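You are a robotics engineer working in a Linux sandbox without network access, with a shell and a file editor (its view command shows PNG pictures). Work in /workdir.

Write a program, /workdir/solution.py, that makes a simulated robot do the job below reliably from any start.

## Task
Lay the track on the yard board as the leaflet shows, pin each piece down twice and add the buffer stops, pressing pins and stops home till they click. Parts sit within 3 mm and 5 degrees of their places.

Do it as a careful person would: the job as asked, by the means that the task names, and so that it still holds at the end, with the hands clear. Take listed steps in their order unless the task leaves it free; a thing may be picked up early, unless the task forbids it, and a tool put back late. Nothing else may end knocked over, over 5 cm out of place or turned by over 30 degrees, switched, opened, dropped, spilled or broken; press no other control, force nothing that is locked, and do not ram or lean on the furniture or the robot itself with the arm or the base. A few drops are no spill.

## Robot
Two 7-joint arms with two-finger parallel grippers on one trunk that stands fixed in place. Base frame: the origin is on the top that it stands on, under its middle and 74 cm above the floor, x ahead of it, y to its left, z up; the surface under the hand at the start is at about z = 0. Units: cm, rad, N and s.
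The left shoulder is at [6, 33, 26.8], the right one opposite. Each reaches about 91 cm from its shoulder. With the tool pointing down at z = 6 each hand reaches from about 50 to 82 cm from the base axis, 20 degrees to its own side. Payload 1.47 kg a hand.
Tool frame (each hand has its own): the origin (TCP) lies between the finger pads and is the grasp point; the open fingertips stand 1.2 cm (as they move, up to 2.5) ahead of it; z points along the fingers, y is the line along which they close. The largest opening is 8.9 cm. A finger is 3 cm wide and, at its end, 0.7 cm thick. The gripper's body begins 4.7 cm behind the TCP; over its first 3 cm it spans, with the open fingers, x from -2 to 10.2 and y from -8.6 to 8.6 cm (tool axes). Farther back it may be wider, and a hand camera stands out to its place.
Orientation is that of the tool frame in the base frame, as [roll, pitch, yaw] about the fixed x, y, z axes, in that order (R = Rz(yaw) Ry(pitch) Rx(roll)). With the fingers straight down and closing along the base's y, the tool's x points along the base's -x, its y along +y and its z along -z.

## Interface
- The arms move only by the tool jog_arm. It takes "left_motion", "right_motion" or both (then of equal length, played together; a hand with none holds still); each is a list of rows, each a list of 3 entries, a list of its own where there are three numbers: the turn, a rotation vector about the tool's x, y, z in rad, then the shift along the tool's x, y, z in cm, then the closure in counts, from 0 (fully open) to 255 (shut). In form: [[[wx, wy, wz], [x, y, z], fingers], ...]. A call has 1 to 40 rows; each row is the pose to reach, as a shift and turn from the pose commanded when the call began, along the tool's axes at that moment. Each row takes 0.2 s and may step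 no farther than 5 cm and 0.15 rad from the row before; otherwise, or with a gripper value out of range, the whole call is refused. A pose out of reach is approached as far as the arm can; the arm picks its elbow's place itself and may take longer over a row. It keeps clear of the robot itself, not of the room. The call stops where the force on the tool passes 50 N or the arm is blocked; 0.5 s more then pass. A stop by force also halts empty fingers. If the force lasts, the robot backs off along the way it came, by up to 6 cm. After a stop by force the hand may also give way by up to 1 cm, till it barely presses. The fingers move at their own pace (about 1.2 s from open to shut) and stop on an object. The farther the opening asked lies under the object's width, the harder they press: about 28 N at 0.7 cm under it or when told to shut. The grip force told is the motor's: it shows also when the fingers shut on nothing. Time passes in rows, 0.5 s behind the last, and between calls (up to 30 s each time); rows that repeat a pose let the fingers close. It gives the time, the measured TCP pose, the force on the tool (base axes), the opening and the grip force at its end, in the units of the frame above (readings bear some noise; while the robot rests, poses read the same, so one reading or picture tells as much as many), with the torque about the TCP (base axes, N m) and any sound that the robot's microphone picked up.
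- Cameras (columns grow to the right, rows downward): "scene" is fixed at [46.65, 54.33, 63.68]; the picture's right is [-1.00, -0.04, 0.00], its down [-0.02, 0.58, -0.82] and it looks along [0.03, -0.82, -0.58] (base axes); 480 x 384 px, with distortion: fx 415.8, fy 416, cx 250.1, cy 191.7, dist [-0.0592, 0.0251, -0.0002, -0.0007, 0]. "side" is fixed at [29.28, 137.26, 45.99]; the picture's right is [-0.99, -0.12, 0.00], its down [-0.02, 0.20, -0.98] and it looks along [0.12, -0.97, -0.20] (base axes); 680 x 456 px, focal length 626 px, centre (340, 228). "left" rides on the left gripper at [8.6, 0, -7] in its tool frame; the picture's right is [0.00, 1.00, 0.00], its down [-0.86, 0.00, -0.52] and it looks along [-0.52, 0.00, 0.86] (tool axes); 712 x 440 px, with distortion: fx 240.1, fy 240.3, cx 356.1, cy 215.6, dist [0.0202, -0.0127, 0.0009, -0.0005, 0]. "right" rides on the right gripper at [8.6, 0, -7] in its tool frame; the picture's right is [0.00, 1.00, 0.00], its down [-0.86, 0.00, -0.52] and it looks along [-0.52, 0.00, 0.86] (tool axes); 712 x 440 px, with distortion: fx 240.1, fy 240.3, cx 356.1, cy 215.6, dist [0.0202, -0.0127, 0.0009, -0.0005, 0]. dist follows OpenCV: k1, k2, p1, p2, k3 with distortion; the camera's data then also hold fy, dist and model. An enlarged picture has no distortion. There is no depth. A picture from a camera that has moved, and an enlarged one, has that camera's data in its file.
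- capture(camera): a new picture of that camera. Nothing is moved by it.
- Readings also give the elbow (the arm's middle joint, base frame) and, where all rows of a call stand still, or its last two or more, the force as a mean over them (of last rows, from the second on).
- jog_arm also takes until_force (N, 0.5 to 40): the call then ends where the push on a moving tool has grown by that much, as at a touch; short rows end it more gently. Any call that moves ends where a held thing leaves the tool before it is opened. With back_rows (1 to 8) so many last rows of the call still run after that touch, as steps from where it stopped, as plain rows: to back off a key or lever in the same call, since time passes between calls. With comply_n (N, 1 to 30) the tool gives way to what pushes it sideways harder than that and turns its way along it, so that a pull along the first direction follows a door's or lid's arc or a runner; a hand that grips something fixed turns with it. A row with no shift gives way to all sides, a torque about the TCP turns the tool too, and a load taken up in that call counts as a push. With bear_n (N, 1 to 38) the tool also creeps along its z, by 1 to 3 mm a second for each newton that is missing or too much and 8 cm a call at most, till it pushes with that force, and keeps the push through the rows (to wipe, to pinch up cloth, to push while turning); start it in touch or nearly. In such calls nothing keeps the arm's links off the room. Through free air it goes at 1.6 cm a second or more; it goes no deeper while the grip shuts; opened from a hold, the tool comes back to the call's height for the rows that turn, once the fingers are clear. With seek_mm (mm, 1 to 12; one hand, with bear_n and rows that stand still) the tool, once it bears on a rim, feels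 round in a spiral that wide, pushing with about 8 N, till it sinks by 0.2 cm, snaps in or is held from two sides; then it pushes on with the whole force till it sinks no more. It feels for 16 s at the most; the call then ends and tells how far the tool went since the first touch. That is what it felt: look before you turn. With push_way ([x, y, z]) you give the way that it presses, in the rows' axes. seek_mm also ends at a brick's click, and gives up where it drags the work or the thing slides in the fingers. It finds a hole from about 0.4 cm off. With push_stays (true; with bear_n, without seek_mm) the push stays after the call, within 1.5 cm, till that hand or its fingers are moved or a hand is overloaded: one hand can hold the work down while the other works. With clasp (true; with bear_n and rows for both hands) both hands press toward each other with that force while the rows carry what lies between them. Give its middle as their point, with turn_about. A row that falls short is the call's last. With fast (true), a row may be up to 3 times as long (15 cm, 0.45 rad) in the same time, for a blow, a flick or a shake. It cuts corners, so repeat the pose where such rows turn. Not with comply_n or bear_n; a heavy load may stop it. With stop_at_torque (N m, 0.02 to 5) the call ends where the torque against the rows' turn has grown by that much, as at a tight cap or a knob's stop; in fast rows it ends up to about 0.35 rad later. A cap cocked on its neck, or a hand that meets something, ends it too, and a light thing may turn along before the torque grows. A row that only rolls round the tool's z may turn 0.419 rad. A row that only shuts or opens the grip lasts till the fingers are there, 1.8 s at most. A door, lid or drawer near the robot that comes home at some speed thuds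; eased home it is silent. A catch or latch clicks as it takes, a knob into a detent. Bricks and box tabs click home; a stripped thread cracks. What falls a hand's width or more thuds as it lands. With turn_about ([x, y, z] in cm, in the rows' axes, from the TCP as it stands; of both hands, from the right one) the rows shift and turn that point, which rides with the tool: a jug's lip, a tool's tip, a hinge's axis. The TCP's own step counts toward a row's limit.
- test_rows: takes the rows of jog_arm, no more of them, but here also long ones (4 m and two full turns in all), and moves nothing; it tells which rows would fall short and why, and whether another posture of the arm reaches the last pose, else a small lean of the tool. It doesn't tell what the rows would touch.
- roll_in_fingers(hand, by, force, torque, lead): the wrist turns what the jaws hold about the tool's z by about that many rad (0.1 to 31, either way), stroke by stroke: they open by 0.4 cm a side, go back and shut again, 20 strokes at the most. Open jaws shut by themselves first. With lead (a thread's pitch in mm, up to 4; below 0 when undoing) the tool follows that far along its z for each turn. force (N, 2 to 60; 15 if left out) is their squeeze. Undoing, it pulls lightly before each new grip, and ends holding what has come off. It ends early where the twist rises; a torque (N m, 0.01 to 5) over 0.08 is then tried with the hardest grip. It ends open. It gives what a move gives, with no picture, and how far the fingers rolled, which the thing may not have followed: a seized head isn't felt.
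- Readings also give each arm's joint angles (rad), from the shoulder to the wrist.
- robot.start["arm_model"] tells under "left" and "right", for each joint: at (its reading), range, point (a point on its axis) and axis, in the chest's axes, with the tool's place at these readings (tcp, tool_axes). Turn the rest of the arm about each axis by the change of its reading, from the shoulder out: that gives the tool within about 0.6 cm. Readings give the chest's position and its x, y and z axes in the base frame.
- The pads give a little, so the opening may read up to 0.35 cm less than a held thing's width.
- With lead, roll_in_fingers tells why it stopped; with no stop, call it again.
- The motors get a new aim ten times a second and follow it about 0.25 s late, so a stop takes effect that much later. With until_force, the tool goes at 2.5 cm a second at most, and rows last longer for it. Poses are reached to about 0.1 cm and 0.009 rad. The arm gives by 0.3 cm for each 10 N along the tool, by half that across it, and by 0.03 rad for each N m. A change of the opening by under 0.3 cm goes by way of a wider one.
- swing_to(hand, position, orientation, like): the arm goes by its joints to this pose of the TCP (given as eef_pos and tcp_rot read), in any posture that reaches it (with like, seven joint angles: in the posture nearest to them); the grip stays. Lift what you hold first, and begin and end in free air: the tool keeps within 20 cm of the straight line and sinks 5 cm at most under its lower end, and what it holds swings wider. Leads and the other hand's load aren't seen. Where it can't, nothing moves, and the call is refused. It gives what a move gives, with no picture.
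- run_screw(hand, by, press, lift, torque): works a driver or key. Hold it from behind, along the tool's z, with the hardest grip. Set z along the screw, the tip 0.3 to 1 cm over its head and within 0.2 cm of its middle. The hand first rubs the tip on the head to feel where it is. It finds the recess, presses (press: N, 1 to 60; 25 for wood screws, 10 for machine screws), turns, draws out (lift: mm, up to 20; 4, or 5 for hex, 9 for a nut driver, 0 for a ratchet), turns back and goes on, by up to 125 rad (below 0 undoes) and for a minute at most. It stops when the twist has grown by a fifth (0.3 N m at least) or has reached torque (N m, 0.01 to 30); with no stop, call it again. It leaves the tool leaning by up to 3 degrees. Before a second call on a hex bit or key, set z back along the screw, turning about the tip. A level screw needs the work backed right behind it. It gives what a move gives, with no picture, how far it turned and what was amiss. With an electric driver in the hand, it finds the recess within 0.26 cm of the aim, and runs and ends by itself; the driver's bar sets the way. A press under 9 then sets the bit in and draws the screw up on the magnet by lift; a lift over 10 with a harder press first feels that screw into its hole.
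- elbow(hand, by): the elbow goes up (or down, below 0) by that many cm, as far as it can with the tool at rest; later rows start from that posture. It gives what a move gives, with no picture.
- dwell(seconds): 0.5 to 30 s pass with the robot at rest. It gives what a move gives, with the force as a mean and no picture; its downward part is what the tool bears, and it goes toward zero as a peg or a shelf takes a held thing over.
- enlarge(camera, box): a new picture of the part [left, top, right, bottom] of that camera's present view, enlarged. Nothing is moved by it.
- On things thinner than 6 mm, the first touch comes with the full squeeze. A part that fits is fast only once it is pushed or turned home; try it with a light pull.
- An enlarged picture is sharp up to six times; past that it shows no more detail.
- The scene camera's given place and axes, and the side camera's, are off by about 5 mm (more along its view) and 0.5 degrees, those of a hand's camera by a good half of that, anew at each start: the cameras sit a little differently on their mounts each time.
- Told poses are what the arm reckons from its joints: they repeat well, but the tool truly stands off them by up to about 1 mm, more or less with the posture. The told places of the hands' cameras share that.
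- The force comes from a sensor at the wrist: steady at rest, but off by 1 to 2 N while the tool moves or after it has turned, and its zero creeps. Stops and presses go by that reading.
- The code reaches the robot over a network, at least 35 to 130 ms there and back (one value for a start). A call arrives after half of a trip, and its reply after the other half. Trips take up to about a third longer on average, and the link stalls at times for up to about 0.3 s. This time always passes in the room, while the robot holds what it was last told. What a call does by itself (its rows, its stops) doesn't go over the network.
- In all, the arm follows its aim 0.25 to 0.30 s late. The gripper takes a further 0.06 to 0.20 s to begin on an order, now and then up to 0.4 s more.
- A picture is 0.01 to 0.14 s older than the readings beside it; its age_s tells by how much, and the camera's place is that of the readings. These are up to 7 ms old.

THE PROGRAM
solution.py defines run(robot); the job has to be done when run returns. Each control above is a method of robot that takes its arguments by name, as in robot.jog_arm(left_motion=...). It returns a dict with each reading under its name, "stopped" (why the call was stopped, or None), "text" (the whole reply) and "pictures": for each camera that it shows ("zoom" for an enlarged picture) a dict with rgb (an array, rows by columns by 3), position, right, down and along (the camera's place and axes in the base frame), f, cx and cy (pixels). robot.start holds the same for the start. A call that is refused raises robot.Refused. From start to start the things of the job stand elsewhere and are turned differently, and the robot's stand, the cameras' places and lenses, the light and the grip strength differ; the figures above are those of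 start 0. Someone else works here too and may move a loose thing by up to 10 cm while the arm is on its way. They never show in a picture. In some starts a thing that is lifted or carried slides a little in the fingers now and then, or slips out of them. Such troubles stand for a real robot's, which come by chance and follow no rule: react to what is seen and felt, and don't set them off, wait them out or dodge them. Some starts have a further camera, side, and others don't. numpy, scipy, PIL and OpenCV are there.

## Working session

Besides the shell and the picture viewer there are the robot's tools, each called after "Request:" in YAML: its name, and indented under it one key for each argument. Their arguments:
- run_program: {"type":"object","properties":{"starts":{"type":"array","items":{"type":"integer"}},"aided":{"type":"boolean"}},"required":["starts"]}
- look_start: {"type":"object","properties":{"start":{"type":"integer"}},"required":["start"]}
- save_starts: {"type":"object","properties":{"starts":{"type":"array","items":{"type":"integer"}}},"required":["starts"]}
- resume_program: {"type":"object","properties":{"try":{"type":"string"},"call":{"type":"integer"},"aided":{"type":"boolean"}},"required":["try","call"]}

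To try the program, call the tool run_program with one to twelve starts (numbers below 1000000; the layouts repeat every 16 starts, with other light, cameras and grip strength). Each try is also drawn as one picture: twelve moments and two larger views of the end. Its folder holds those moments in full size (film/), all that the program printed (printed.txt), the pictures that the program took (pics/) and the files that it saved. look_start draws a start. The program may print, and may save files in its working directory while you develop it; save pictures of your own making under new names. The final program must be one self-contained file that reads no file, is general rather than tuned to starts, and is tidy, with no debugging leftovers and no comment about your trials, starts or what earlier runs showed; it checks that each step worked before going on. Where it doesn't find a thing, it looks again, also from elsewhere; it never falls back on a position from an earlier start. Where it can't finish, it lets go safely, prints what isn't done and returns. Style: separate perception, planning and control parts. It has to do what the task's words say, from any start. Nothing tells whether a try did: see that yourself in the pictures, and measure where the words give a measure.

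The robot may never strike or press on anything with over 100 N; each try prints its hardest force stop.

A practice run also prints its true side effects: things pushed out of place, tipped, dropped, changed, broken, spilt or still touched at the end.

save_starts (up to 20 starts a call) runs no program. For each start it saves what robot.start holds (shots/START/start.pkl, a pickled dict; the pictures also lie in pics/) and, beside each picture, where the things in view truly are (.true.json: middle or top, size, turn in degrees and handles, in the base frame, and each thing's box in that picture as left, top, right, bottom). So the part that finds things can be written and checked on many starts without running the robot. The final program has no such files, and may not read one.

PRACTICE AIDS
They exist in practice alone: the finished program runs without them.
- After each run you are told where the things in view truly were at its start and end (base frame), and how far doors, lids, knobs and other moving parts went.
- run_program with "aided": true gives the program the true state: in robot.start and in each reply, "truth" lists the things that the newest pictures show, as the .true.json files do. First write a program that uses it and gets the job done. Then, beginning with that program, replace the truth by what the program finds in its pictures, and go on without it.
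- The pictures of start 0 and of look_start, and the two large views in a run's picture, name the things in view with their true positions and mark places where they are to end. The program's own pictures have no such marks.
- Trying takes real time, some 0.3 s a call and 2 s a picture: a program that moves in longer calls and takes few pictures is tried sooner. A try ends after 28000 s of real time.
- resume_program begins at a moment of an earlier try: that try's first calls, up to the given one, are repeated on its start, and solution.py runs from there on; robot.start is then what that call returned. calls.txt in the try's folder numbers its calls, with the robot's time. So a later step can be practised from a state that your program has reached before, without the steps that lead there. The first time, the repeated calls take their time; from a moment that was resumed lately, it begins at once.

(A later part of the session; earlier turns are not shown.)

```bash
cd /workdir && cat src/c2_red.py src/c3_track.py src/c4_board.py
```

```text
def redness(view):
    return view.rgb @ np.float32([1, -2, 1])


def red_mask(view):
    red, gray = (ndimage.gaussian_filter(image, 0.7) for image in (redness(view), view.gray))
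    return ndimage.binary_fill_holes(ndimage.binary_opening(red > 0.42 * gray + 7))


class Outline:
    """The edge of a red patch in a view, less what borders on fingers or the picture's rim."""

    def __init__(self, view, mask, covered=None):
        self.view, self.mask = view, mask
        self.covered = hidden_by_fingers(view) if covered is None else covered
        contours = cv2.findContours(mask.astype(np.uint8), cv2.RETR_EXTERNAL, cv2.CHAIN_APPROX_NONE)[0]
        pixels = np.vstack(contours)[:, 0].astype(float)
        pixels = pixels[::1 + len(pixels) // 200]
        smooth = cv2.GaussianBlur(mask.astype(np.float32), (0, 0), 2)
        inward = unit(np.stack([sample(slope, pixels) for slope in np.gradient(smooth)[::-1]], axis=-1))
        pixels += inward * rising_edges(redness(view), pixels, inward, 2)[0][:, None]
        near_cover = cv2.dilate(self.covered.astype(np.float32), np.ones((5, 5)))
        self.pixels = pixels[view.holds(pixels, 3) & (sample(near_cover, pixels) == 0)]
        self.area = len(rows)
        self.middle = np.array([columns.mean(), rows.mean()])

    def misfit(self, solids, frame):
        """How far each edge point lies outside the silhouette of these convex solids, in cm."""
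        distance = np.full(len(self.pixels), 1e3)
        for solid in solids:
            corners = self.view.project(apply(frame, solid))
            hull = corners[cv2.convexHull(corners.astype(np.float32), returnPoints=False)[:, 0]]
            normals = unit(np.roll(hull, -1, axis=0) - hull)[:, ::-1] * (1, -1)
            distance = np.minimum(distance, (self.pixels @ normals.T - np.sum(hull * normals, axis=1)).max(axis=1))
        return distance / self.view.scale(frame[:3, 3])

    def noise(self, frame):
        return 0.008 + 0.45 / self.view.scale(frame[:3, 3])

    def overlap(self, solids, frame):
        """The shares of the silhouette that are red and of the patch that lies in the silhouette."""
        shape = silhouette(self.view, solids, frame)
        both = np.sum(shape & self.mask)
        return both / max(np.sum(shape & (self.mask | ~self.covered)), 1), both / self.area


def silhouette(view, solids, frame):
    mask = np.zeros((view.height, view.width), np.uint8)
    for solid in solids:
        corners = view.project(apply(frame, solid))
        corners -= 0.5 * unit(corners - corners.mean(axis=0))
        cv2.fillConvexPoly(mask, cv2.convexHull(np.round(16 * corners).astype(np.int32)), 1, shift=4)
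    return mask.astype(bool)


def red_patches(view, level=1.0, covered=None):
    """Outlines of the red patches that are big enough to be a pin's head or a stop's beam near that level."""
    count, labels, stats, middles = cv2.connectedComponentsWithStats(red_mask(view).astype(np.uint8))
    return [Outline(view, labels == k, covered) for k in range(1, count)
            if stats[k, cv2.CC_STAT_AREA] > max(12, 0.3 * view.scale(view.on_level(middles[k], level)) ** 2)]


def head_misfit(outline, pin):
    """The end face that shows may mirror the room and lose its red, so its whole rim counts as an edge."""
    misfit = outline.misfit(HEAD_SOLIDS, pin)
    facing = apply(inv(pin), outline.view.eye)[2]
    if abs(facing) < HEAD_HALF + 0.3:
        return misfit
    off_rim = outline.misfit([HEAD_FACE * (1, 1, np.sign(facing))], pin)
    return np.where((misfit < 0) & (np.abs(off_rim) < -0.5 * misfit), off_rim, misfit)


def fit_pin(outlines, guess, prior=lambda pin: [], rounds=25):
    """The pin's pose that explains the outlines best, and the cost of that fit."""
    def placed(x):
        return guess @ nudge(np.r_[x, 0])

    def misfit(x):
        pin = placed(x)
        edges = np.concatenate([head_misfit(outline, pin) / outline.noise(guess) for outline in outlines])
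        return np.r_[tempered(edges), prior(pin)]

    fit = least_squares(misfit, np.zeros(5), diff_step=None, max_nfev=rounds, ftol=1e-3, x_scale=0.3)
    return placed(fit.x), fit.cost


def tempered(errors):
    """Errors scaled down so that the far-off ones count little in a sum of squares."""
    return np.sign(errors) * np.sqrt(2 * np.log1p(errors ** 2 / 2))


def needle_contrast(view, pin):
    """How strongly a thin line shows where this pin's needle would be."""
    centre, axis = pin[:3, 3], pin[:3, 2]
    across = unit(np.cross(axis, centre - view.eye))
    lengths, offsets = np.linspace(HEAD_HALF + 0.1, NEEDLE_END - 0.25, 30), np.arange(-10, 11) * 0.02
    pixels = view.project(centre + lengths[:, None, None] * axis + offsets[:, None] * across)
    strip = np.log(sample(view.gray, pixels) + 15).reshape(5, 6, -1).mean(axis=1)
    left, right = strip[:, 5:-5] - strip[:, :-10], strip[:, 5:-5] - strip[:, 10:]
    ridge = np.where(left * right > 0, np.minimum(np.abs(left), np.abs(right)), 0)
    return float(np.median(ridge, axis=0).max())


def flipped(pin):
    return pin @ turn(np.pi * EX)


def disc(radius, cell, inner=-1.0):
    reach = int(np.ceil(radius / cell)) + 1
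    distance = np.hypot(*np.mgrid[-reach:reach + 1, -reach:reach + 1]) * cell
    weights = np.clip((radius - distance) / cell + 0.5, 0, 1) * np.clip((distance - inner) / cell + 0.5, 0, 1)
    return np.float32(weights / weights.sum())


def ring_scores(blue, cell):
    """High where a white ring on a dark ground is centred."""
    ring = np.min([cv2.filter2D(blue, -1, part) for part in quarters(disc(0.25, cell, 0.1))], axis=0)
    ground = cv2.filter2D(blue, -1, disc(0.56, cell, 0.38))
    return (ring - ground) / (ring + ground + 40)


def quarters(kernel):
    half = len(kernel) // 2
    y, x = np.mgrid[-half:half + 1, -half:half + 1]
    parts = [kernel * (x * np.cos(a) + y * np.sin(a) >= 0.6 * np.hypot(x, y)) for a in np.arange(8) * 45 * DEG]
    return [np.float32(part / part.sum()) for part in parts]


def find_ring(view, guess, reach):
    """The middle of the white ring near the guess, on its level, or None."""
    cell = 0.03
    blue, places = patch(view, view.rgb[..., 2], guess, reach + 0.6, cell)
    place, score = peak_place(np.where(norm(places - guess) < reach, ring_scores(blue, cell), -1), places)
    if score < 0.15:
        return None
    sharp = cv2.filter2D(blue, -1, disc(0.27, cell, 0.1)) - cv2.filter2D(blue, -1, disc(0.36, cell, 0.27))
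    return peak_place(np.where(norm(places - place) < 0.12, sharp, -255), places)[0]


def flat_fit(model, seen, z):
    """The level pose at height z that lays the model's points on the seen ones."""
    a, b = (np.asarray(points)[:, :2] @ (1, 1j) for points in (model, seen))
    spin = np.exp(1j * np.angle(np.sum((b - b.mean()) * np.conj(a - a.mean()))))
    origin = b.mean() - spin * a.mean()
    return flat_pose(origin.real, origin.imag, z, np.angle(spin))


def meeting_point(eyes, rays):
    """The point nearest to all these rays."""
    across = np.eye(3) - np.einsum("ni,nj->nij", rays, rays)
    return np.linalg.solve(across.sum(axis=0), np.einsum("nij,nj->i", across, eyes))


def best_match(evidence, places, marks, blanks, yaws):
    """The level pose at which the evidence is high on the marks and low on the blanks, and its score."""
    cell = norm(places[0, 1] - places[0, 0])
    points = np.vstack([marks, blanks])
    weights = np.r_[np.full(len(marks), 1 / len(marks)), np.full(len(blanks), -1 / len(blanks))]
    reach = int(norm(points[:, :2]).max() / cell) + 3
    best = None, -np.inf
    for yaw in yaws:
        template = np.zeros((2 * reach + 1,) * 2, np.float32)
        columns, rows = np.round(apply(turn(yaw * EZ), points)[:, :2].T / cell).astype(int) + reach
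        np.add.at(template, (rows, columns), weights)
        scores = cv2.filter2D(np.float32(evidence), -1, template, borderType=cv2.BORDER_CONSTANT)
        place, score = peak_place(scores, places)
        if score > best[1]:
            best = flat_pose(place[0], place[1], 0, yaw), score
    return best


def grid_points(half, step):
    x, y = np.meshgrid(*[np.linspace(-size, size, int(2 * size / step) + 1) for size in half])
    return np.column_stack([x.ravel(), y.ravel(), np.zeros(x.size)])


def board_pattern():
    """Points on the dark shoulders that line the roads, and points on the board's bare wood."""
    def lines(offset):
        return np.vstack([apply(place, road(bend, np.linspace(0, 1, 60), offset)) * (1, 1, 0)
                          for kind, place in LAYOUT for bend in ROADS[kind]])

    def away_from(points, others, gap):
        return points[norm(points[:, None] - others).min(axis=1) > gap]

    shoulders = away_from(np.vstack([lines(2.05), lines(-2.05)]), lines(0), 2.0)
    return shoulders, away_from(grid_points(BOARD_HALF - (3.5, 1), 0.45), shoulders, 0.9)


def spot_board(view, centre, radius, cell, yaws):
    """The board's likeliest pose by the pattern of its shoulders, and a score that is near 1 for a full match."""
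    gray, places = patch(view, view.gray, centre * (1, 1, 0) + (BOARD_TOP + 0.1) * EZ, radius, cell)
    shade = np.log(gray + 10)
    width = int(0.9 / cell) * 2 + 1
    lines = cv2.morphologyEx(shade, cv2.MORPH_BLACKHAT, cv2.getStructuringElement(cv2.MORPH_ELLIPSE, (width, width)))
    evidence = np.minimum(lines / 0.4, 1) * in_sight(view, places, 2)
    return best_match(ndimage.gaussian_filter(evidence, 0.6), places, *board_pattern(), yaws)


def fit_board(views, guess):
    """The board's pose by the pin holes that show in these views."""
    pairs = [(hole, find_hole(view, apply(guess, hole), 0.7))
             for view in views for hole in HOLES[in_sight(view, apply(guess, HOLES))]]
    pairs = [pair for pair in pairs if pair[1] is not None]
    while len(pairs) >= 6:
        holes, seen = map(np.array, zip(*pairs))
        board = flat_fit(holes, seen, 0)
        errors = norm(apply(board, holes) - seen)
        if errors.max() < 0.14:
            return board
        del pairs[errors.argmax()]
    raise Trouble("the board's holes do not show")


def bench_frame(views, board):
    """The board's frame, turned if need be so that y points away from the side where the loose red parts lie."""
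    lead = 0
    for view in views:
        if 10 < view.eye[2]:
            rows, columns = np.nonzero(red_mask(view))
            x, y, _ = apply(inv(board), view.on_level(np.column_stack([columns, rows]), 1.2)).T
            lead += np.sum(np.sign(y)[(np.abs(x) < 50) & (np.abs(y) > 9) & (np.abs(y) < 30)])
    return board if lead < 0 else board @ turn(np.pi * EZ)
```

```bash
cd /workdir && cat src/d0_kin.py src/d1_plan.py src/e0_hand.py
```

```text
class ArmModel:
    """Forward and inverse kinematics of one arm, for many postures at once."""

    def __init__(self, start, side):
        model = start["arm_model"][side]
        chest = pose(start["chest position"], np.array(start["chest axes"]).T)
        self.side = side
        self.zero = np.array(model["at"])
        self.low, self.high = np.array(model["range"]).T
        self.points = apply(chest, model["point"])
        self.axes = unit(np.array(model["axis"]) @ chest[:3, :3].T)
        tool_axes = Rotation.from_euler("xyz", start[side + "_tcp_rot"]).as_matrix()
        self.tool = pose(start[side + "_eef_pos"], tool_axes)
        self.skews = np.array([np.cross(np.eye(3), axis) for axis in self.axes])
        self.shoulder = self.points[0]

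    def forward(self, postures):
        """Tool poses, and each joint's point and axis, for an array of postures."""
        change = np.atleast_2d(postures) - self.zero
        count = len(change)
        R, t = np.tile(np.eye(3), (count, 1, 1)), np.zeros((count, 3))
        points, axes = np.empty((count, 7, 3)), np.empty((count, 7, 3))
        for j, skew in enumerate(self.skews):
            points[:, j] = R @ self.points[j] + t
            axes[:, j] = R @ self.axes[j]
            angle = change[:, j, None, None]
            R = R @ (np.eye(3) + np.sin(angle) * skew + (1 - np.cos(angle)) * (skew @ skew))
            t = points[:, j] - R @ self.points[j]
        tools = np.tile(np.eye(4), (count, 1, 1))
        tools[:, :3, :3] = R @ self.tool[:3, :3]
        tools[:, :3, 3] = R @ self.tool[:3, 3] + t
        return tools, points, axes

    def jacobian(self, postures):
        """Tool poses and Jacobians; lengths count in units of 30 cm so that they weigh like angles."""
        tools, points, axes = self.forward(postures)
        linear = np.cross(axes, tools[:, None, :3, 3] - points) / 30
        return tools, np.concatenate([linear, axes], axis=2).transpose(0, 2, 1)

    def solve(self, targets, seeds, rounds=40):
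        """Postures for the target poses, each found from its seed, and which of them get there."""
        q = np.array(seeds, float)
        targets = np.broadcast_to(targets, (len(q), 4, 4))
        busy = np.arange(len(q))
        for _ in range(rounds):
            tools, J = self.jacobian(q[busy])
            error = np.hstack([(targets[busy, :3, 3] - tools[:, :3, 3]) / 30,
                               rotvec(targets[busy, :3, :3] @ tools[:, :3, :3].transpose(0, 2, 1))])
            far = norm(error) > 1e-3
            busy, J, error = busy[far], J[far], error[far]
            if not len(busy):
                break
            Jt = J.transpose(0, 2, 1)
            step = (Jt @ np.linalg.solve(J @ Jt + 0.002 * np.eye(6), error[..., None]))[..., 0]
            step *= np.minimum(1, 0.5 / np.maximum(np.abs(step).max(axis=1, keepdims=True), 1e-9))
            moved = q[busy] + step
            moved[:, 6] = (moved[:, 6] + np.pi) % (2 * np.pi) - np.pi
            moved[:, :6] = np.clip(moved[:, :6], self.low[:6], self.high[:6])
            q[busy] = moved
        reached = self.margin(q) >= 0
        reached[busy] = False
        return q, reached

    def seeds(self, target):
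        """Postures from which to search: elbow upright or leaning either way, wrist plain or turned."""
        wrist = backed(target, 24)[:3, 3]
        sense = np.sign(self.axes[0][2])
        facing = bearing(np.cross(self.axes[1], EZ))
        swivel = self.zero[0] + sense * (bearing(wrist - self.shoulder) - facing)
        swivel = (swivel + np.pi) % (2 * np.pi) - np.pi
        return np.array([[swivel - lean, -0.2, lean, 2.0, twist, 1.3, 0.0]
                         for lean in (0.0, -0.7, 0.7) for twist in (0.0, -1.3, 1.3)])

    def margin(self, postures):
        return np.minimum(postures - self.low, self.high - postures).min(axis=-1)

    def dexterity(self, postures):
        return np.linalg.svd(self.jacobian(postures)[1], compute_uv=False)[:, -1]


def hand_spheres(opening):
    """Coarse spheres (x, y, z, radius) round a hand and its camera, in the tool frame."""
    half = opening / 2
    spheres = [(8.8, 0, -7.3, 2.4), (6.8, 0, -11, 1.2), (4.5, 0, -15, 1.2), (-5.4, 0, -10.5, 2.6),
               (-5.4, 0, -13, 2.6), (0, 0, -17, 4.6), (0, 0, -21, 4.6)]
    for side in (-1, 1):
        spheres += [(0, side * (half + 0.4), 0.5, 2.0), (0, side * (half + 1), -2.0, 2.0),
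                    (0, side * (3.5 + 0.7 * half), -5.5, 2.2), (0, side * 2.4, -8, 3.8), (0, side * 2.2, -12.5, 4.2)]
    return np.array(spheres)


def arm_spheres(model, postures, opening):
    """Centres and radii of spheres round the upper arm, forearm, wrist and hand."""
    tools, points, axes = model.forward(postures)
    shoulder, upper, elbow, wrist = (points[:, j] for j in (1, 2, 3, 4))
    along = axes[:, 4] * np.sign(np.sum(axes[:, 4] * (wrist - elbow), axis=1, keepdims=True))
    forward = tools[:, :3, 2]
    hub = points[:, 6] + forward * np.sum((wrist - points[:, 6]) * forward, axis=1, keepdims=True)
    links = [(0.55 * shoulder + 0.45 * upper, 6.5), (0.25 * shoulder + 0.75 * upper, 6.5), (upper, 5.5),
             (elbow, 9.0), (wrist - 26 * along, 6.0), (wrist - 19 * along, 5.0), (wrist - 13 * along, 5.0),
             (wrist - 7 * along, 6.0), (wrist, 7.5), (hub, 5.0)]
    hand = hand_spheres(opening)
    centres = hand[:, :3] @ tools[:, :3, :3].transpose(0, 2, 1) + tools[:, None, :3, 3]
    return (np.concatenate([np.stack([centre for centre, _ in links], axis=1), centres], axis=1),
            np.concatenate([[radius for _, radius in links], hand[:, 3]]))


LINK_SPHERES = 10
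ROBOT_STAND = [Box(pose(), (-5, -5, 0), (5, 5, 9)), Box(pose(), (-11, -3.5, 8.5), (8.2, 3.5, 12)),
               Box(pose((0, 0, 11), rot(-20 * DEG * EY)), (-2.5, -2.5, 0), (2.5, 2.5, 80))]


def room_behind(bench):
    """The leaflet and the wall; bench is the board's frame with y pointing toward the leaflet."""
    leaflet = bench @ pose((0, 10.5, 0), rot(-30 * DEG * EX))
    return [Box(leaflet, (-42, 0, 0), (42, 1, 31)), Box(bench, (-200, 49, 0), (200, 90, 200))]


class Planner:
    """Chooses postures for one arm, and ways between them that keep clear of the room and the other arm."""

    def __init__(self, model):
        self.model = model
        self.room = list(ROBOT_STAND)
        self.columns = [model.shoulder, model.shoulder * (1, -1, 1)]

    def clearance(self, postures, opening, other=None, floor=None):
        """The least gap for each posture. other: the other arm's spheres; floor: the level to stay above."""
        centres, radii = arm_spheres(self.model, postures, opening)
        gaps = distance_to(self.room, centres) - radii
        gaps[:, :LINK_SPHERES] = np.minimum(gaps, centres[..., 2] - radii - 6)[:, :LINK_SPHERES] - 1
        if floor is not None:
            gaps = np.minimum(gaps, centres[..., 2] - radii - floor)
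        for column, first in zip(self.columns, (9, 0)):
            offset = centres - column
            offset[..., 2] = np.maximum(offset[..., 2], 0)
            girth = np.interp(centres[..., 2], (12, 20), (6.5, 9.5))
            gaps[:, first:] = np.minimum(gaps, norm(offset) - girth - radii)[:, first:]
        least = gaps.min(axis=1)
        own = norm(centres[:, :7, None] - centres[:, None, LINK_SPHERES:]) - radii[:7, None] - radii[LINK_SPHERES:]
        least = np.minimum(least, own.min(axis=(1, 2)) + 1)
        if other is not None:
            apart = norm(centres[:, :, None] - other[0]) - radii[:, None] - other[1]
            least = np.minimum(least, apart.min(axis=(1, 2)))
        return least

    def options(self, chains, current, opening):
        """Ways to run through chains of tool poses: (cost, chain's number, first posture), the best first."""
        seeds = [np.vstack([self.model.seeds(chain[0]), current]) for chain in chains]
        number = np.repeat(np.arange(len(chains)), len(seeds[0]))
        q, first, cost = np.vstack(seeds), None, np.zeros(len(number))
        chains = np.array(chains)
        for step in range(chains.shape[1]):
            q, good = self.model.solve(chains[number, step], q)
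            first = q if first is None else first
            good &= (self.model.margin(q) > 0.03) & (np.abs(q[:, 6]) < self.model.high[6] - 0.12) & (np.abs(q - first).max(axis=1) < 2.2)
            q, first, number, cost = q[good], first[good], number[good], cost[good]
            if not len(q):
                return []
            gap, dexterity = self.clearance(q, opening), self.model.dexterity(q)
            strain = (8 * np.maximum(0, 0.4 - self.model.margin(q)) + 0.5 * np.maximum(0, 3 - gap)
                      + 30 * np.maximum(0, 0.2 - dexterity) + 0.8 * np.abs(q[:, 2]) + 0.3 * np.abs(q[:, 4]))
            good = (gap > 0.3) & (dexterity > 0.07)
            q, first, number, cost = q[good], first[good], number[good], np.maximum(cost, strain)[good]
            if not len(q):
                return []
        cost = cost + 0.2 * np.abs(first - current).max(axis=1)
        return [(cost[k], number[k], first[k]) for k in np.argsort(cost)]

    def route(self, start, goal, opening, other, floor):
        """Postures to swing through, one after the other, or None if no clear way is found."""
        ends = np.array([start, goal])
        end_gaps = np.minimum(self.clearance(ends, opening, other, floor) - 0.3, 1.0)

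        def is_clear(stops):
            legs = [np.linspace(a, b, 3 + int(np.abs(a - b).max() / 0.1)) for a, b in zip(stops, stops[1:])]
            path = np.vstack(legs)
            tools = self.model.forward(path)[0]
            away = [norm(tools[:, :3, 3] - end[:3, 3]) for end in (tools[0], tools[-1])]
            wanted = np.minimum(1.0, np.minimum(end_gaps[0] + 0.1 * away[0], end_gaps[1] + 0.1 * away[1]))
            return all(map(self.can_swing, legs)) and np.all(self.clearance(path, opening, other, floor) >= wanted)

        if is_clear(ends):
            return [goal]
        for shares in ([0.5], [0.0], [1.0], [0.25, 0.75], [0.0, 1.0], [0.0, 0.5, 1.0]):
            seeds = np.array([start + share * (goal - start) for share in shares])
            tools = self.model.forward(seeds)[0]
            for lift, draw in ((0, 0), (5, 0), (10, 0), (8, 0.4), (18, 0), (16, 0.5), (10, 1), (22, 1)):
                targets = tools.copy()
                roomy = self.model.shoulder * (1, 0.7, 0) + (38, 0, 0)
                targets[:, :2, 3] += draw * (roomy - tools[:, :3, 3])[:, :2]
                targets[:, 2, 3] += lift
                vias, good = self.model.solve(targets, seeds)
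                if good.all() and is_clear(np.vstack([start, vias, goal])):
                    return list(vias) + [goal]
        return None

    def can_swing(self, leg):
        """Whether the tool keeps near enough to the straight line for a swing to be accepted."""
        places = self.model.forward(leg)[0][:, :3, 3]
        line = np.linspace(places[0], places[-1], len(places))
        return norm(places - line).max() < 16 and places[:, 2].min() > line[:, 2].min() - 3.5


# ======================================================================================
# Control
# ======================================================================================

class Link:
    """The line to the robot, which keeps the newest readings."""

    def __init__(self, robot):
        self.robot = robot
        self.readings = dict(robot.start)

    def call(self, name, **arguments):
        try:
            reply = getattr(self.robot, name)(**arguments)
        except self.robot.Refused as refusal:
            raise Trouble(f"{name} was refused: {refusal}") from None
        self.readings.update(reply)
        return reply


class Hand:
    """One arm with its gripper and its camera."""

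    def __init__(self, link, side):
        start = link.robot.start
        self.link, self.side, self.other = link, side, None
        self.planner = Planner(ArmModel(start, side))
        self.lens = View(start["pictures"][side])
        self.mount = inv(self.tool) @ self.lens.frame
        self.aim = self.tool
        self.asked_opening = self.opening

    def reading(self, name):
        return np.array(self.link.readings[f"{self.side}_{name}"], float)

    @property
    def tool(self):
        return pose(self.reading("eef_pos"), Rotation.from_euler("xyz", self.reading("tcp_rot")).as_matrix())

    @property
    def posture(self):
        return self.reading("joint angles")

    @property
    def opening(self):
        return float(self.reading("grip_width"))

    @property
    def force(self):
        return self.reading("force")

    def spheres(self):
        centres, radii = arm_spheres(self.planner.model, self.posture, self.opening)
        return centres[0], radii

    def look(self, point=None, radius=None):
        """A picture: the whole view, or enlarged to show that radius round a point."""
        if point is None:
            picture = self.link.call("capture", camera=self.side)["pictures"][self.side]
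        else:
            lens = self.lens
            lens.frame = self.tool @ self.mount
            size = np.array([lens.width, lens.height])
            half = size * np.clip(radius * lens.scale(point) / lens.height, 1 / 12, 0.49)
            middle = np.clip(lens.project(point), half, size - half)
            box = [int(round(edge)) for edge in (*(middle - half), *(middle + half))]
            picture = self.link.call("enlarge", camera=self.side, box=box)["pictures"]["zoom"]
        return View(picture, self.tool, self.mount, self.opening)

    def move(self, *targets, step=3.0, wait=0, **options):
        """Go through the poses in straight lines, step cm a row, and stand still for wait more rows."""
        counts = int(round(255 * np.clip(1 - self.asked_opening / FULL_OPENING, 0, 1)))
        rows, last = [], self.aim
        for target in targets or [self.aim]:
            length, angle = pose_gap(last, target)
            count = int(max(1, np.ceil(length / step), np.ceil(angle / 0.12)))
            change = inv(last) @ target
            for share in np.arange(1, count + 1) / count:
                row = inv(self.aim) @ last @ pose(share * change[:3, 3], rot(share * rotvec(change[:3, :3])))
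                rows.append([rotvec(row[:3, :3]).tolist(), row[:3, 3].tolist(), counts])
            last = target
        reply = self.link.call("jog_arm", **{self.side + "_motion": rows + rows[-1:] * wait}, **options)
        fell_short = "out of reach" in reply["text"]
        self.aim = self.tool if reply["stopped"] or fell_short or "bear_n" in options else last
        if fell_short or (reply["stopped"] and not options):
            raise Trouble(f"the {self.side} hand did not get there: {reply['stopped'] or 'out of reach'}")
        return reply

    def grip(self, opening):
        self.asked_opening = opening
        self.move(wait=1)
        return self.opening

    def settle(self, target, tolerance=0.04, tries=3):
        """Go to a pose, and take out what the joints' play leaves over."""
        self.move(target)
        for _ in range(tries):
            error = target[:3, 3] - self.tool[:3, 3]
            if norm(error) < tolerance:
                break
            self.move(pose(0.8 * error) @ self.aim)

    def choose(self, chains, costs=None):
        """The number of the chain of poses that suits the arm best."""
        options = self.planner.options(chains, self.posture, self.opening)
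        if not options:
            raise Trouble(f"the {self.side} arm has no posture for that")
        costs = np.zeros(len(chains)) if costs is None else costs
        return sorted(options, key=lambda option: option[0] + costs[option[1]])

    def travel(self, chains, costs=None, floor=TRAVEL_FLOOR):
        """Swing to the first pose of the best of these chains of poses, and return that chain's number."""
        options = self.choose(chains, costs)
        for may_ask_room in (True, False):
            for _, number, goal in options[:2 if may_ask_room else 12]:
                other = self.other.spheres()
                if self.planner.clearance(goal, self.opening, other)[0] < 0.3:
                    continue
                route = self.planner.route(self.posture, goal, self.opening, other, floor)
                if route:
                    for posture in route:
                        self.swing(posture)
                    return number
            if may_ask_room and not self.making_room:
                self.other.make_room()
        raise Trouble(f"the {self.side} arm finds no clear way")

    making_room = False

    def make_room(self):
        """Go to this arm's own side, out of the other one's way."""
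        place = self.planner.model.shoulder * (1, 1, 0) + ((32, 0, 20) if self.side == "left" else (46, -6, 20))
        self.making_room = True
        try:
            self.travel([[pose(place, pointing_down(yaw))] for yaw in np.arange(8) * 45 * DEG])
        finally:
            self.making_room = False

    def swing(self, posture):
        target = self.planner.model.forward(posture)[0][0]
        reply = self.link.call("swing_to", hand=self.side, position=target[:3, 3].tolist(), like=posture.tolist(),
                               orientation=Rotation.from_matrix(target[:3, :3]).as_euler("xyz").tolist())
        self.aim = self.tool if reply["stopped"] else target
        if reply["stopped"]:
            raise Trouble(f"the {self.side} arm's swing ended early: {reply['stopped']}")
```

```bash
cd /workdir && cat exp/dbg.py lib.py show; ls runs
```

```text
import time,pickle
np.set_printoptions(precision=2,suppress=True,linewidth=250)
LOG=open('log.txt','w')
def log(*a): print(*a,file=LOG,flush=True)
_call=Link.call
NCALL=[0]; HANDS={}
def _c(self,name,**k):
    NCALL[0]+=1; t=time.time()
    try: r=_call(self,name,**k)
    except Trouble as e: log('#',NCALL[0],'REFUSED',e); raise
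    h=k.get('hand') or k.get('camera') or ('left' if 'left_motion' in k else 'right')
    if name in('capture','enlarge'):
        p=r['pictures']['zoom' if name=='enlarge' else h]
        R=self.readings
        pickle.dump(dict(cam=h,pic={a:b for a,b in p.items() if a!='rgb'},sig=int(np.asarray(p['rgb'],np.int64).sum()),read={a:b for a,b in R.items() if a.startswith(('left_','right_'))},truth=r.get('truth'),mount=HANDS[h].mount if h in HANDS else None),open('v%04d.pkl'%NCALL[0],'wb'))
        log('#',NCALL[0],name,h,k.get('box',''))
    elif name!='test_rows':
        log('#',NCALL[0],name[:5],h[0],'t',r['time'],r[h+'_eef_pos'],'F',r[h+'_force'],'w',r[h+'_grip_width'],r[h+'_grip_force'],{a:b for a,b in k.items() if a in('until_force','bear_n','seek_mm','comply_n')} or '',r['stopped'] or '',[l for l in r['text'].split('\n') if not l.startswith(('left_','right_','time','chest','stopped','hardest','stops so')) and 'joints allow' not in l] or '')
    return r
Link.call=_c
def mkhands(robot):
    link=Link(robot); L,R=Hand(link,'left'),Hand(link,'right'); L.other=R; R.other=L
    HANDS.update(left=L,right=R)
    return link,L,R
def viewpose(h,c,dist,yaw,tilt=31.2,up=.3):
    R=pointing_down(yaw*DEG,tilt*DEG); A=R@h.mount[:3,:3]
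    return pose(np.array(c)-dist*unit(A@[0,-up,1])-R@h.mount[:3,3],R)

def calib(h,B):
    c=apply(B,[20 if h.side=='left' else 0,-36,22])
    h.travel([[pose(c,pointing_down(y*DEG,20*DEG))] for y in (45,25,65,0,90)])
    V=[]
    for w in (2.0,8.9):
        h.grip(w); V.append(h.look(apply(h.tool,[0,0,1.5]),1.8+w*.35))
    h.mount=mount_from_fingers(V,h.mount); log('MOUNT',h.side,repr(h.mount.round(5).tolist()))
def shot(h,c,dist,radius,yaws=range(0,360,45),tilts=(10,),up=.3):
    h.travel([[viewpose(h,c,dist,y,t,up)] for y in yaws for t in tilts]); return h.look(c,radius)
def tru(link,name,near):
    T=[t for t in link.readings['truth'] if name in t['name']]
    t=min(T,key=lambda t:norm(np.array(t['centre'])-near)); return t['centre'],t['yaw'],t['tilt']
import glob,pickle,os,sys,time,json
from PIL import Image
for _f in sorted(glob.glob('/workdir/src/*.py')): exec(compile(open(_f).read(),_f,'exec'))
np.set_printoptions(precision=3,suppress=True,linewidth=200)
def save(f,a): Image.fromarray(np.clip(np.asarray(a),0,255).astype(np.uint8)).save(f)
def start(i): return pickle.load(open(f'shots/{i}/start.pkl','rb'))
def toolof(r,h): return pose(r[h+'_eef_pos'],Rotation.from_euler('xyz',r[h+'_tcp_rot']).as_matrix())
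def views(d,only=None):
    ix=f'{d}/index.json'
    if not os.path.exists(ix): json.dump({str(int(np.array(Image.open(f).convert('RGB'),np.int64).sum())):f for f in glob.glob(d+'/pics/*.png')},open(ix,'w'))
    sig=json.load(open(ix)); out={}
    for f in sorted(glob.glob(d+'/v*.pkl')):
        n=int(f[-8:-4])
        if only is not None and n not in only: continue
        r=pickle.load(open(f,'rb'))
        if str(r['sig']) not in sig: continue
        r['pic']['rgb']=np.array(Image.open(sig[str(r['sig'])]).convert('RGB')); v=View(r['pic']); v.told=v.frame; v.cam=r['cam']; v.truth=r['truth']; v.read=r['read']; v.n=n
        if v.cam in('left','right'): v.tool=toolof(r['read'],v.cam); v.opening=r['read'][v.cam+'_grip_width']
        if r.get('mount') is not None: v.frame=v.tool@r['mount']
        elif (d,v.cam) in MOUNTS: v.frame=v.tool@MOUNTS[d,v.cam]
        out[n]=v
    return out
def ortho(v,F,x0,x1,y0,y1,z,res):
    X,Y=np.meshgrid(np.arange(x0,x1,res),np.arange(y1,y0,-res)); m=v.project(apply(F,np.stack([X,Y,X*0+z],-1))).astype(np.float32)
    return cv2.remap(v.rgb,m[...,0],m[...,1],cv2.INTER_LINEAR)
def grid(ims,n):
    h=max(i.shape[0] for i in ims);w=max(i.shape[1] for i in ims)
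    M=np.zeros((h*((len(ims)+n-1)//n),w*n,3),np.uint8)
    for k,i in enumerate(ims): M[k//n*h:k//n*h+i.shape[0],k%n*w:k%n*w+i.shape[1]]=np.clip(i if i.ndim==3 else i[...,None],0,255)
    return M
def label(im,t): 
    im=np.ascontiguousarray(np.clip(im,0,255).astype(np.uint8)); cv2.putText(im,str(t),(3,14),0,.5,(0,255,255),1,cv2.LINE_AA); return im
MOUNTS=pickle.load(open('/workdir/exp/mounts.pkl','rb')) if os.path.exists('/workdir/exp/mounts.pkl') else {}
NOM=pose([8.6,0,-7],Rotation.from_matrix(np.array([[0,1,0],[-.8556,0,-.5177],[-.5177,0,.8556]]).T).as_matrix())
def runs(p): return sorted(glob.glob('runs/%s_*'%p),key=lambda s:int(s.split('start')[1]))
def trueboard(d):
    import tr
    t=[t for t in tr.truth(int(d.split('start')[1])%16) if t['name']=='yard board'][0]; return flat_pose(*t['centre'][:2],0,t['yaw']*DEG)
def drawpin(v,P,o=None,r=2.4,size=260):
    c=v.project(apply(P,[0,0,.6])); s=size/(2*r*v.scale(P[:3,3])); A=np.array([[s,0,size/2-s*c[0]],[0,s,size/2-s*c[1]]])
    im=np.ascontiguousarray(np.clip(cv2.warpAffine(v.rgb,A,(size,size),flags=cv2.INTER_CUBIC)*1.3,0,255).astype(np.uint8)); f=lambda p:np.round((p*s+A[:,2])*16).astype(np.int32)
    m=np.zeros((size,size),np.uint8)
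    for so in HEAD_SOLIDS: cv2.fillConvexPoly(m,cv2.convexHull(f(v.project(apply(P,so)))),1,shift=4)
    for k in cv2.findContours(m,cv2.RETR_EXTERNAL,cv2.CHAIN_APPROX_NONE)[0]:
        for p in k[::3,0]: im[p[1],p[0]]=(0,255,0)
    cv2.circle(im,tuple(int(x) for x in f(v.project(apply(P,[0,0,NEEDLE_END])))),40,(0,255,0),1,cv2.LINE_AA,4)
    if o is not None:
        for p in f(o.pixels[::2])//16:
            if 0<=p[0]<size and 0<=p[1]<size: im[p[1],p[0]]=(0,200,255)
    return im
A="$*" python3 - < /workdir/sh.py
002_start12
003_start15
004_start12
006_start12
007_start12
007_start9
008_start0
008_start1
008_start10
008_start13
008_start14
008_start15
008_start2
008_start3
008_start4
008_start5
008_start6
008_start7
009_start12
010_start12
011_start12
012_start12
013_start12
014_start12
015_start12
016_start12
017_start12
018_start1
019_start12
```

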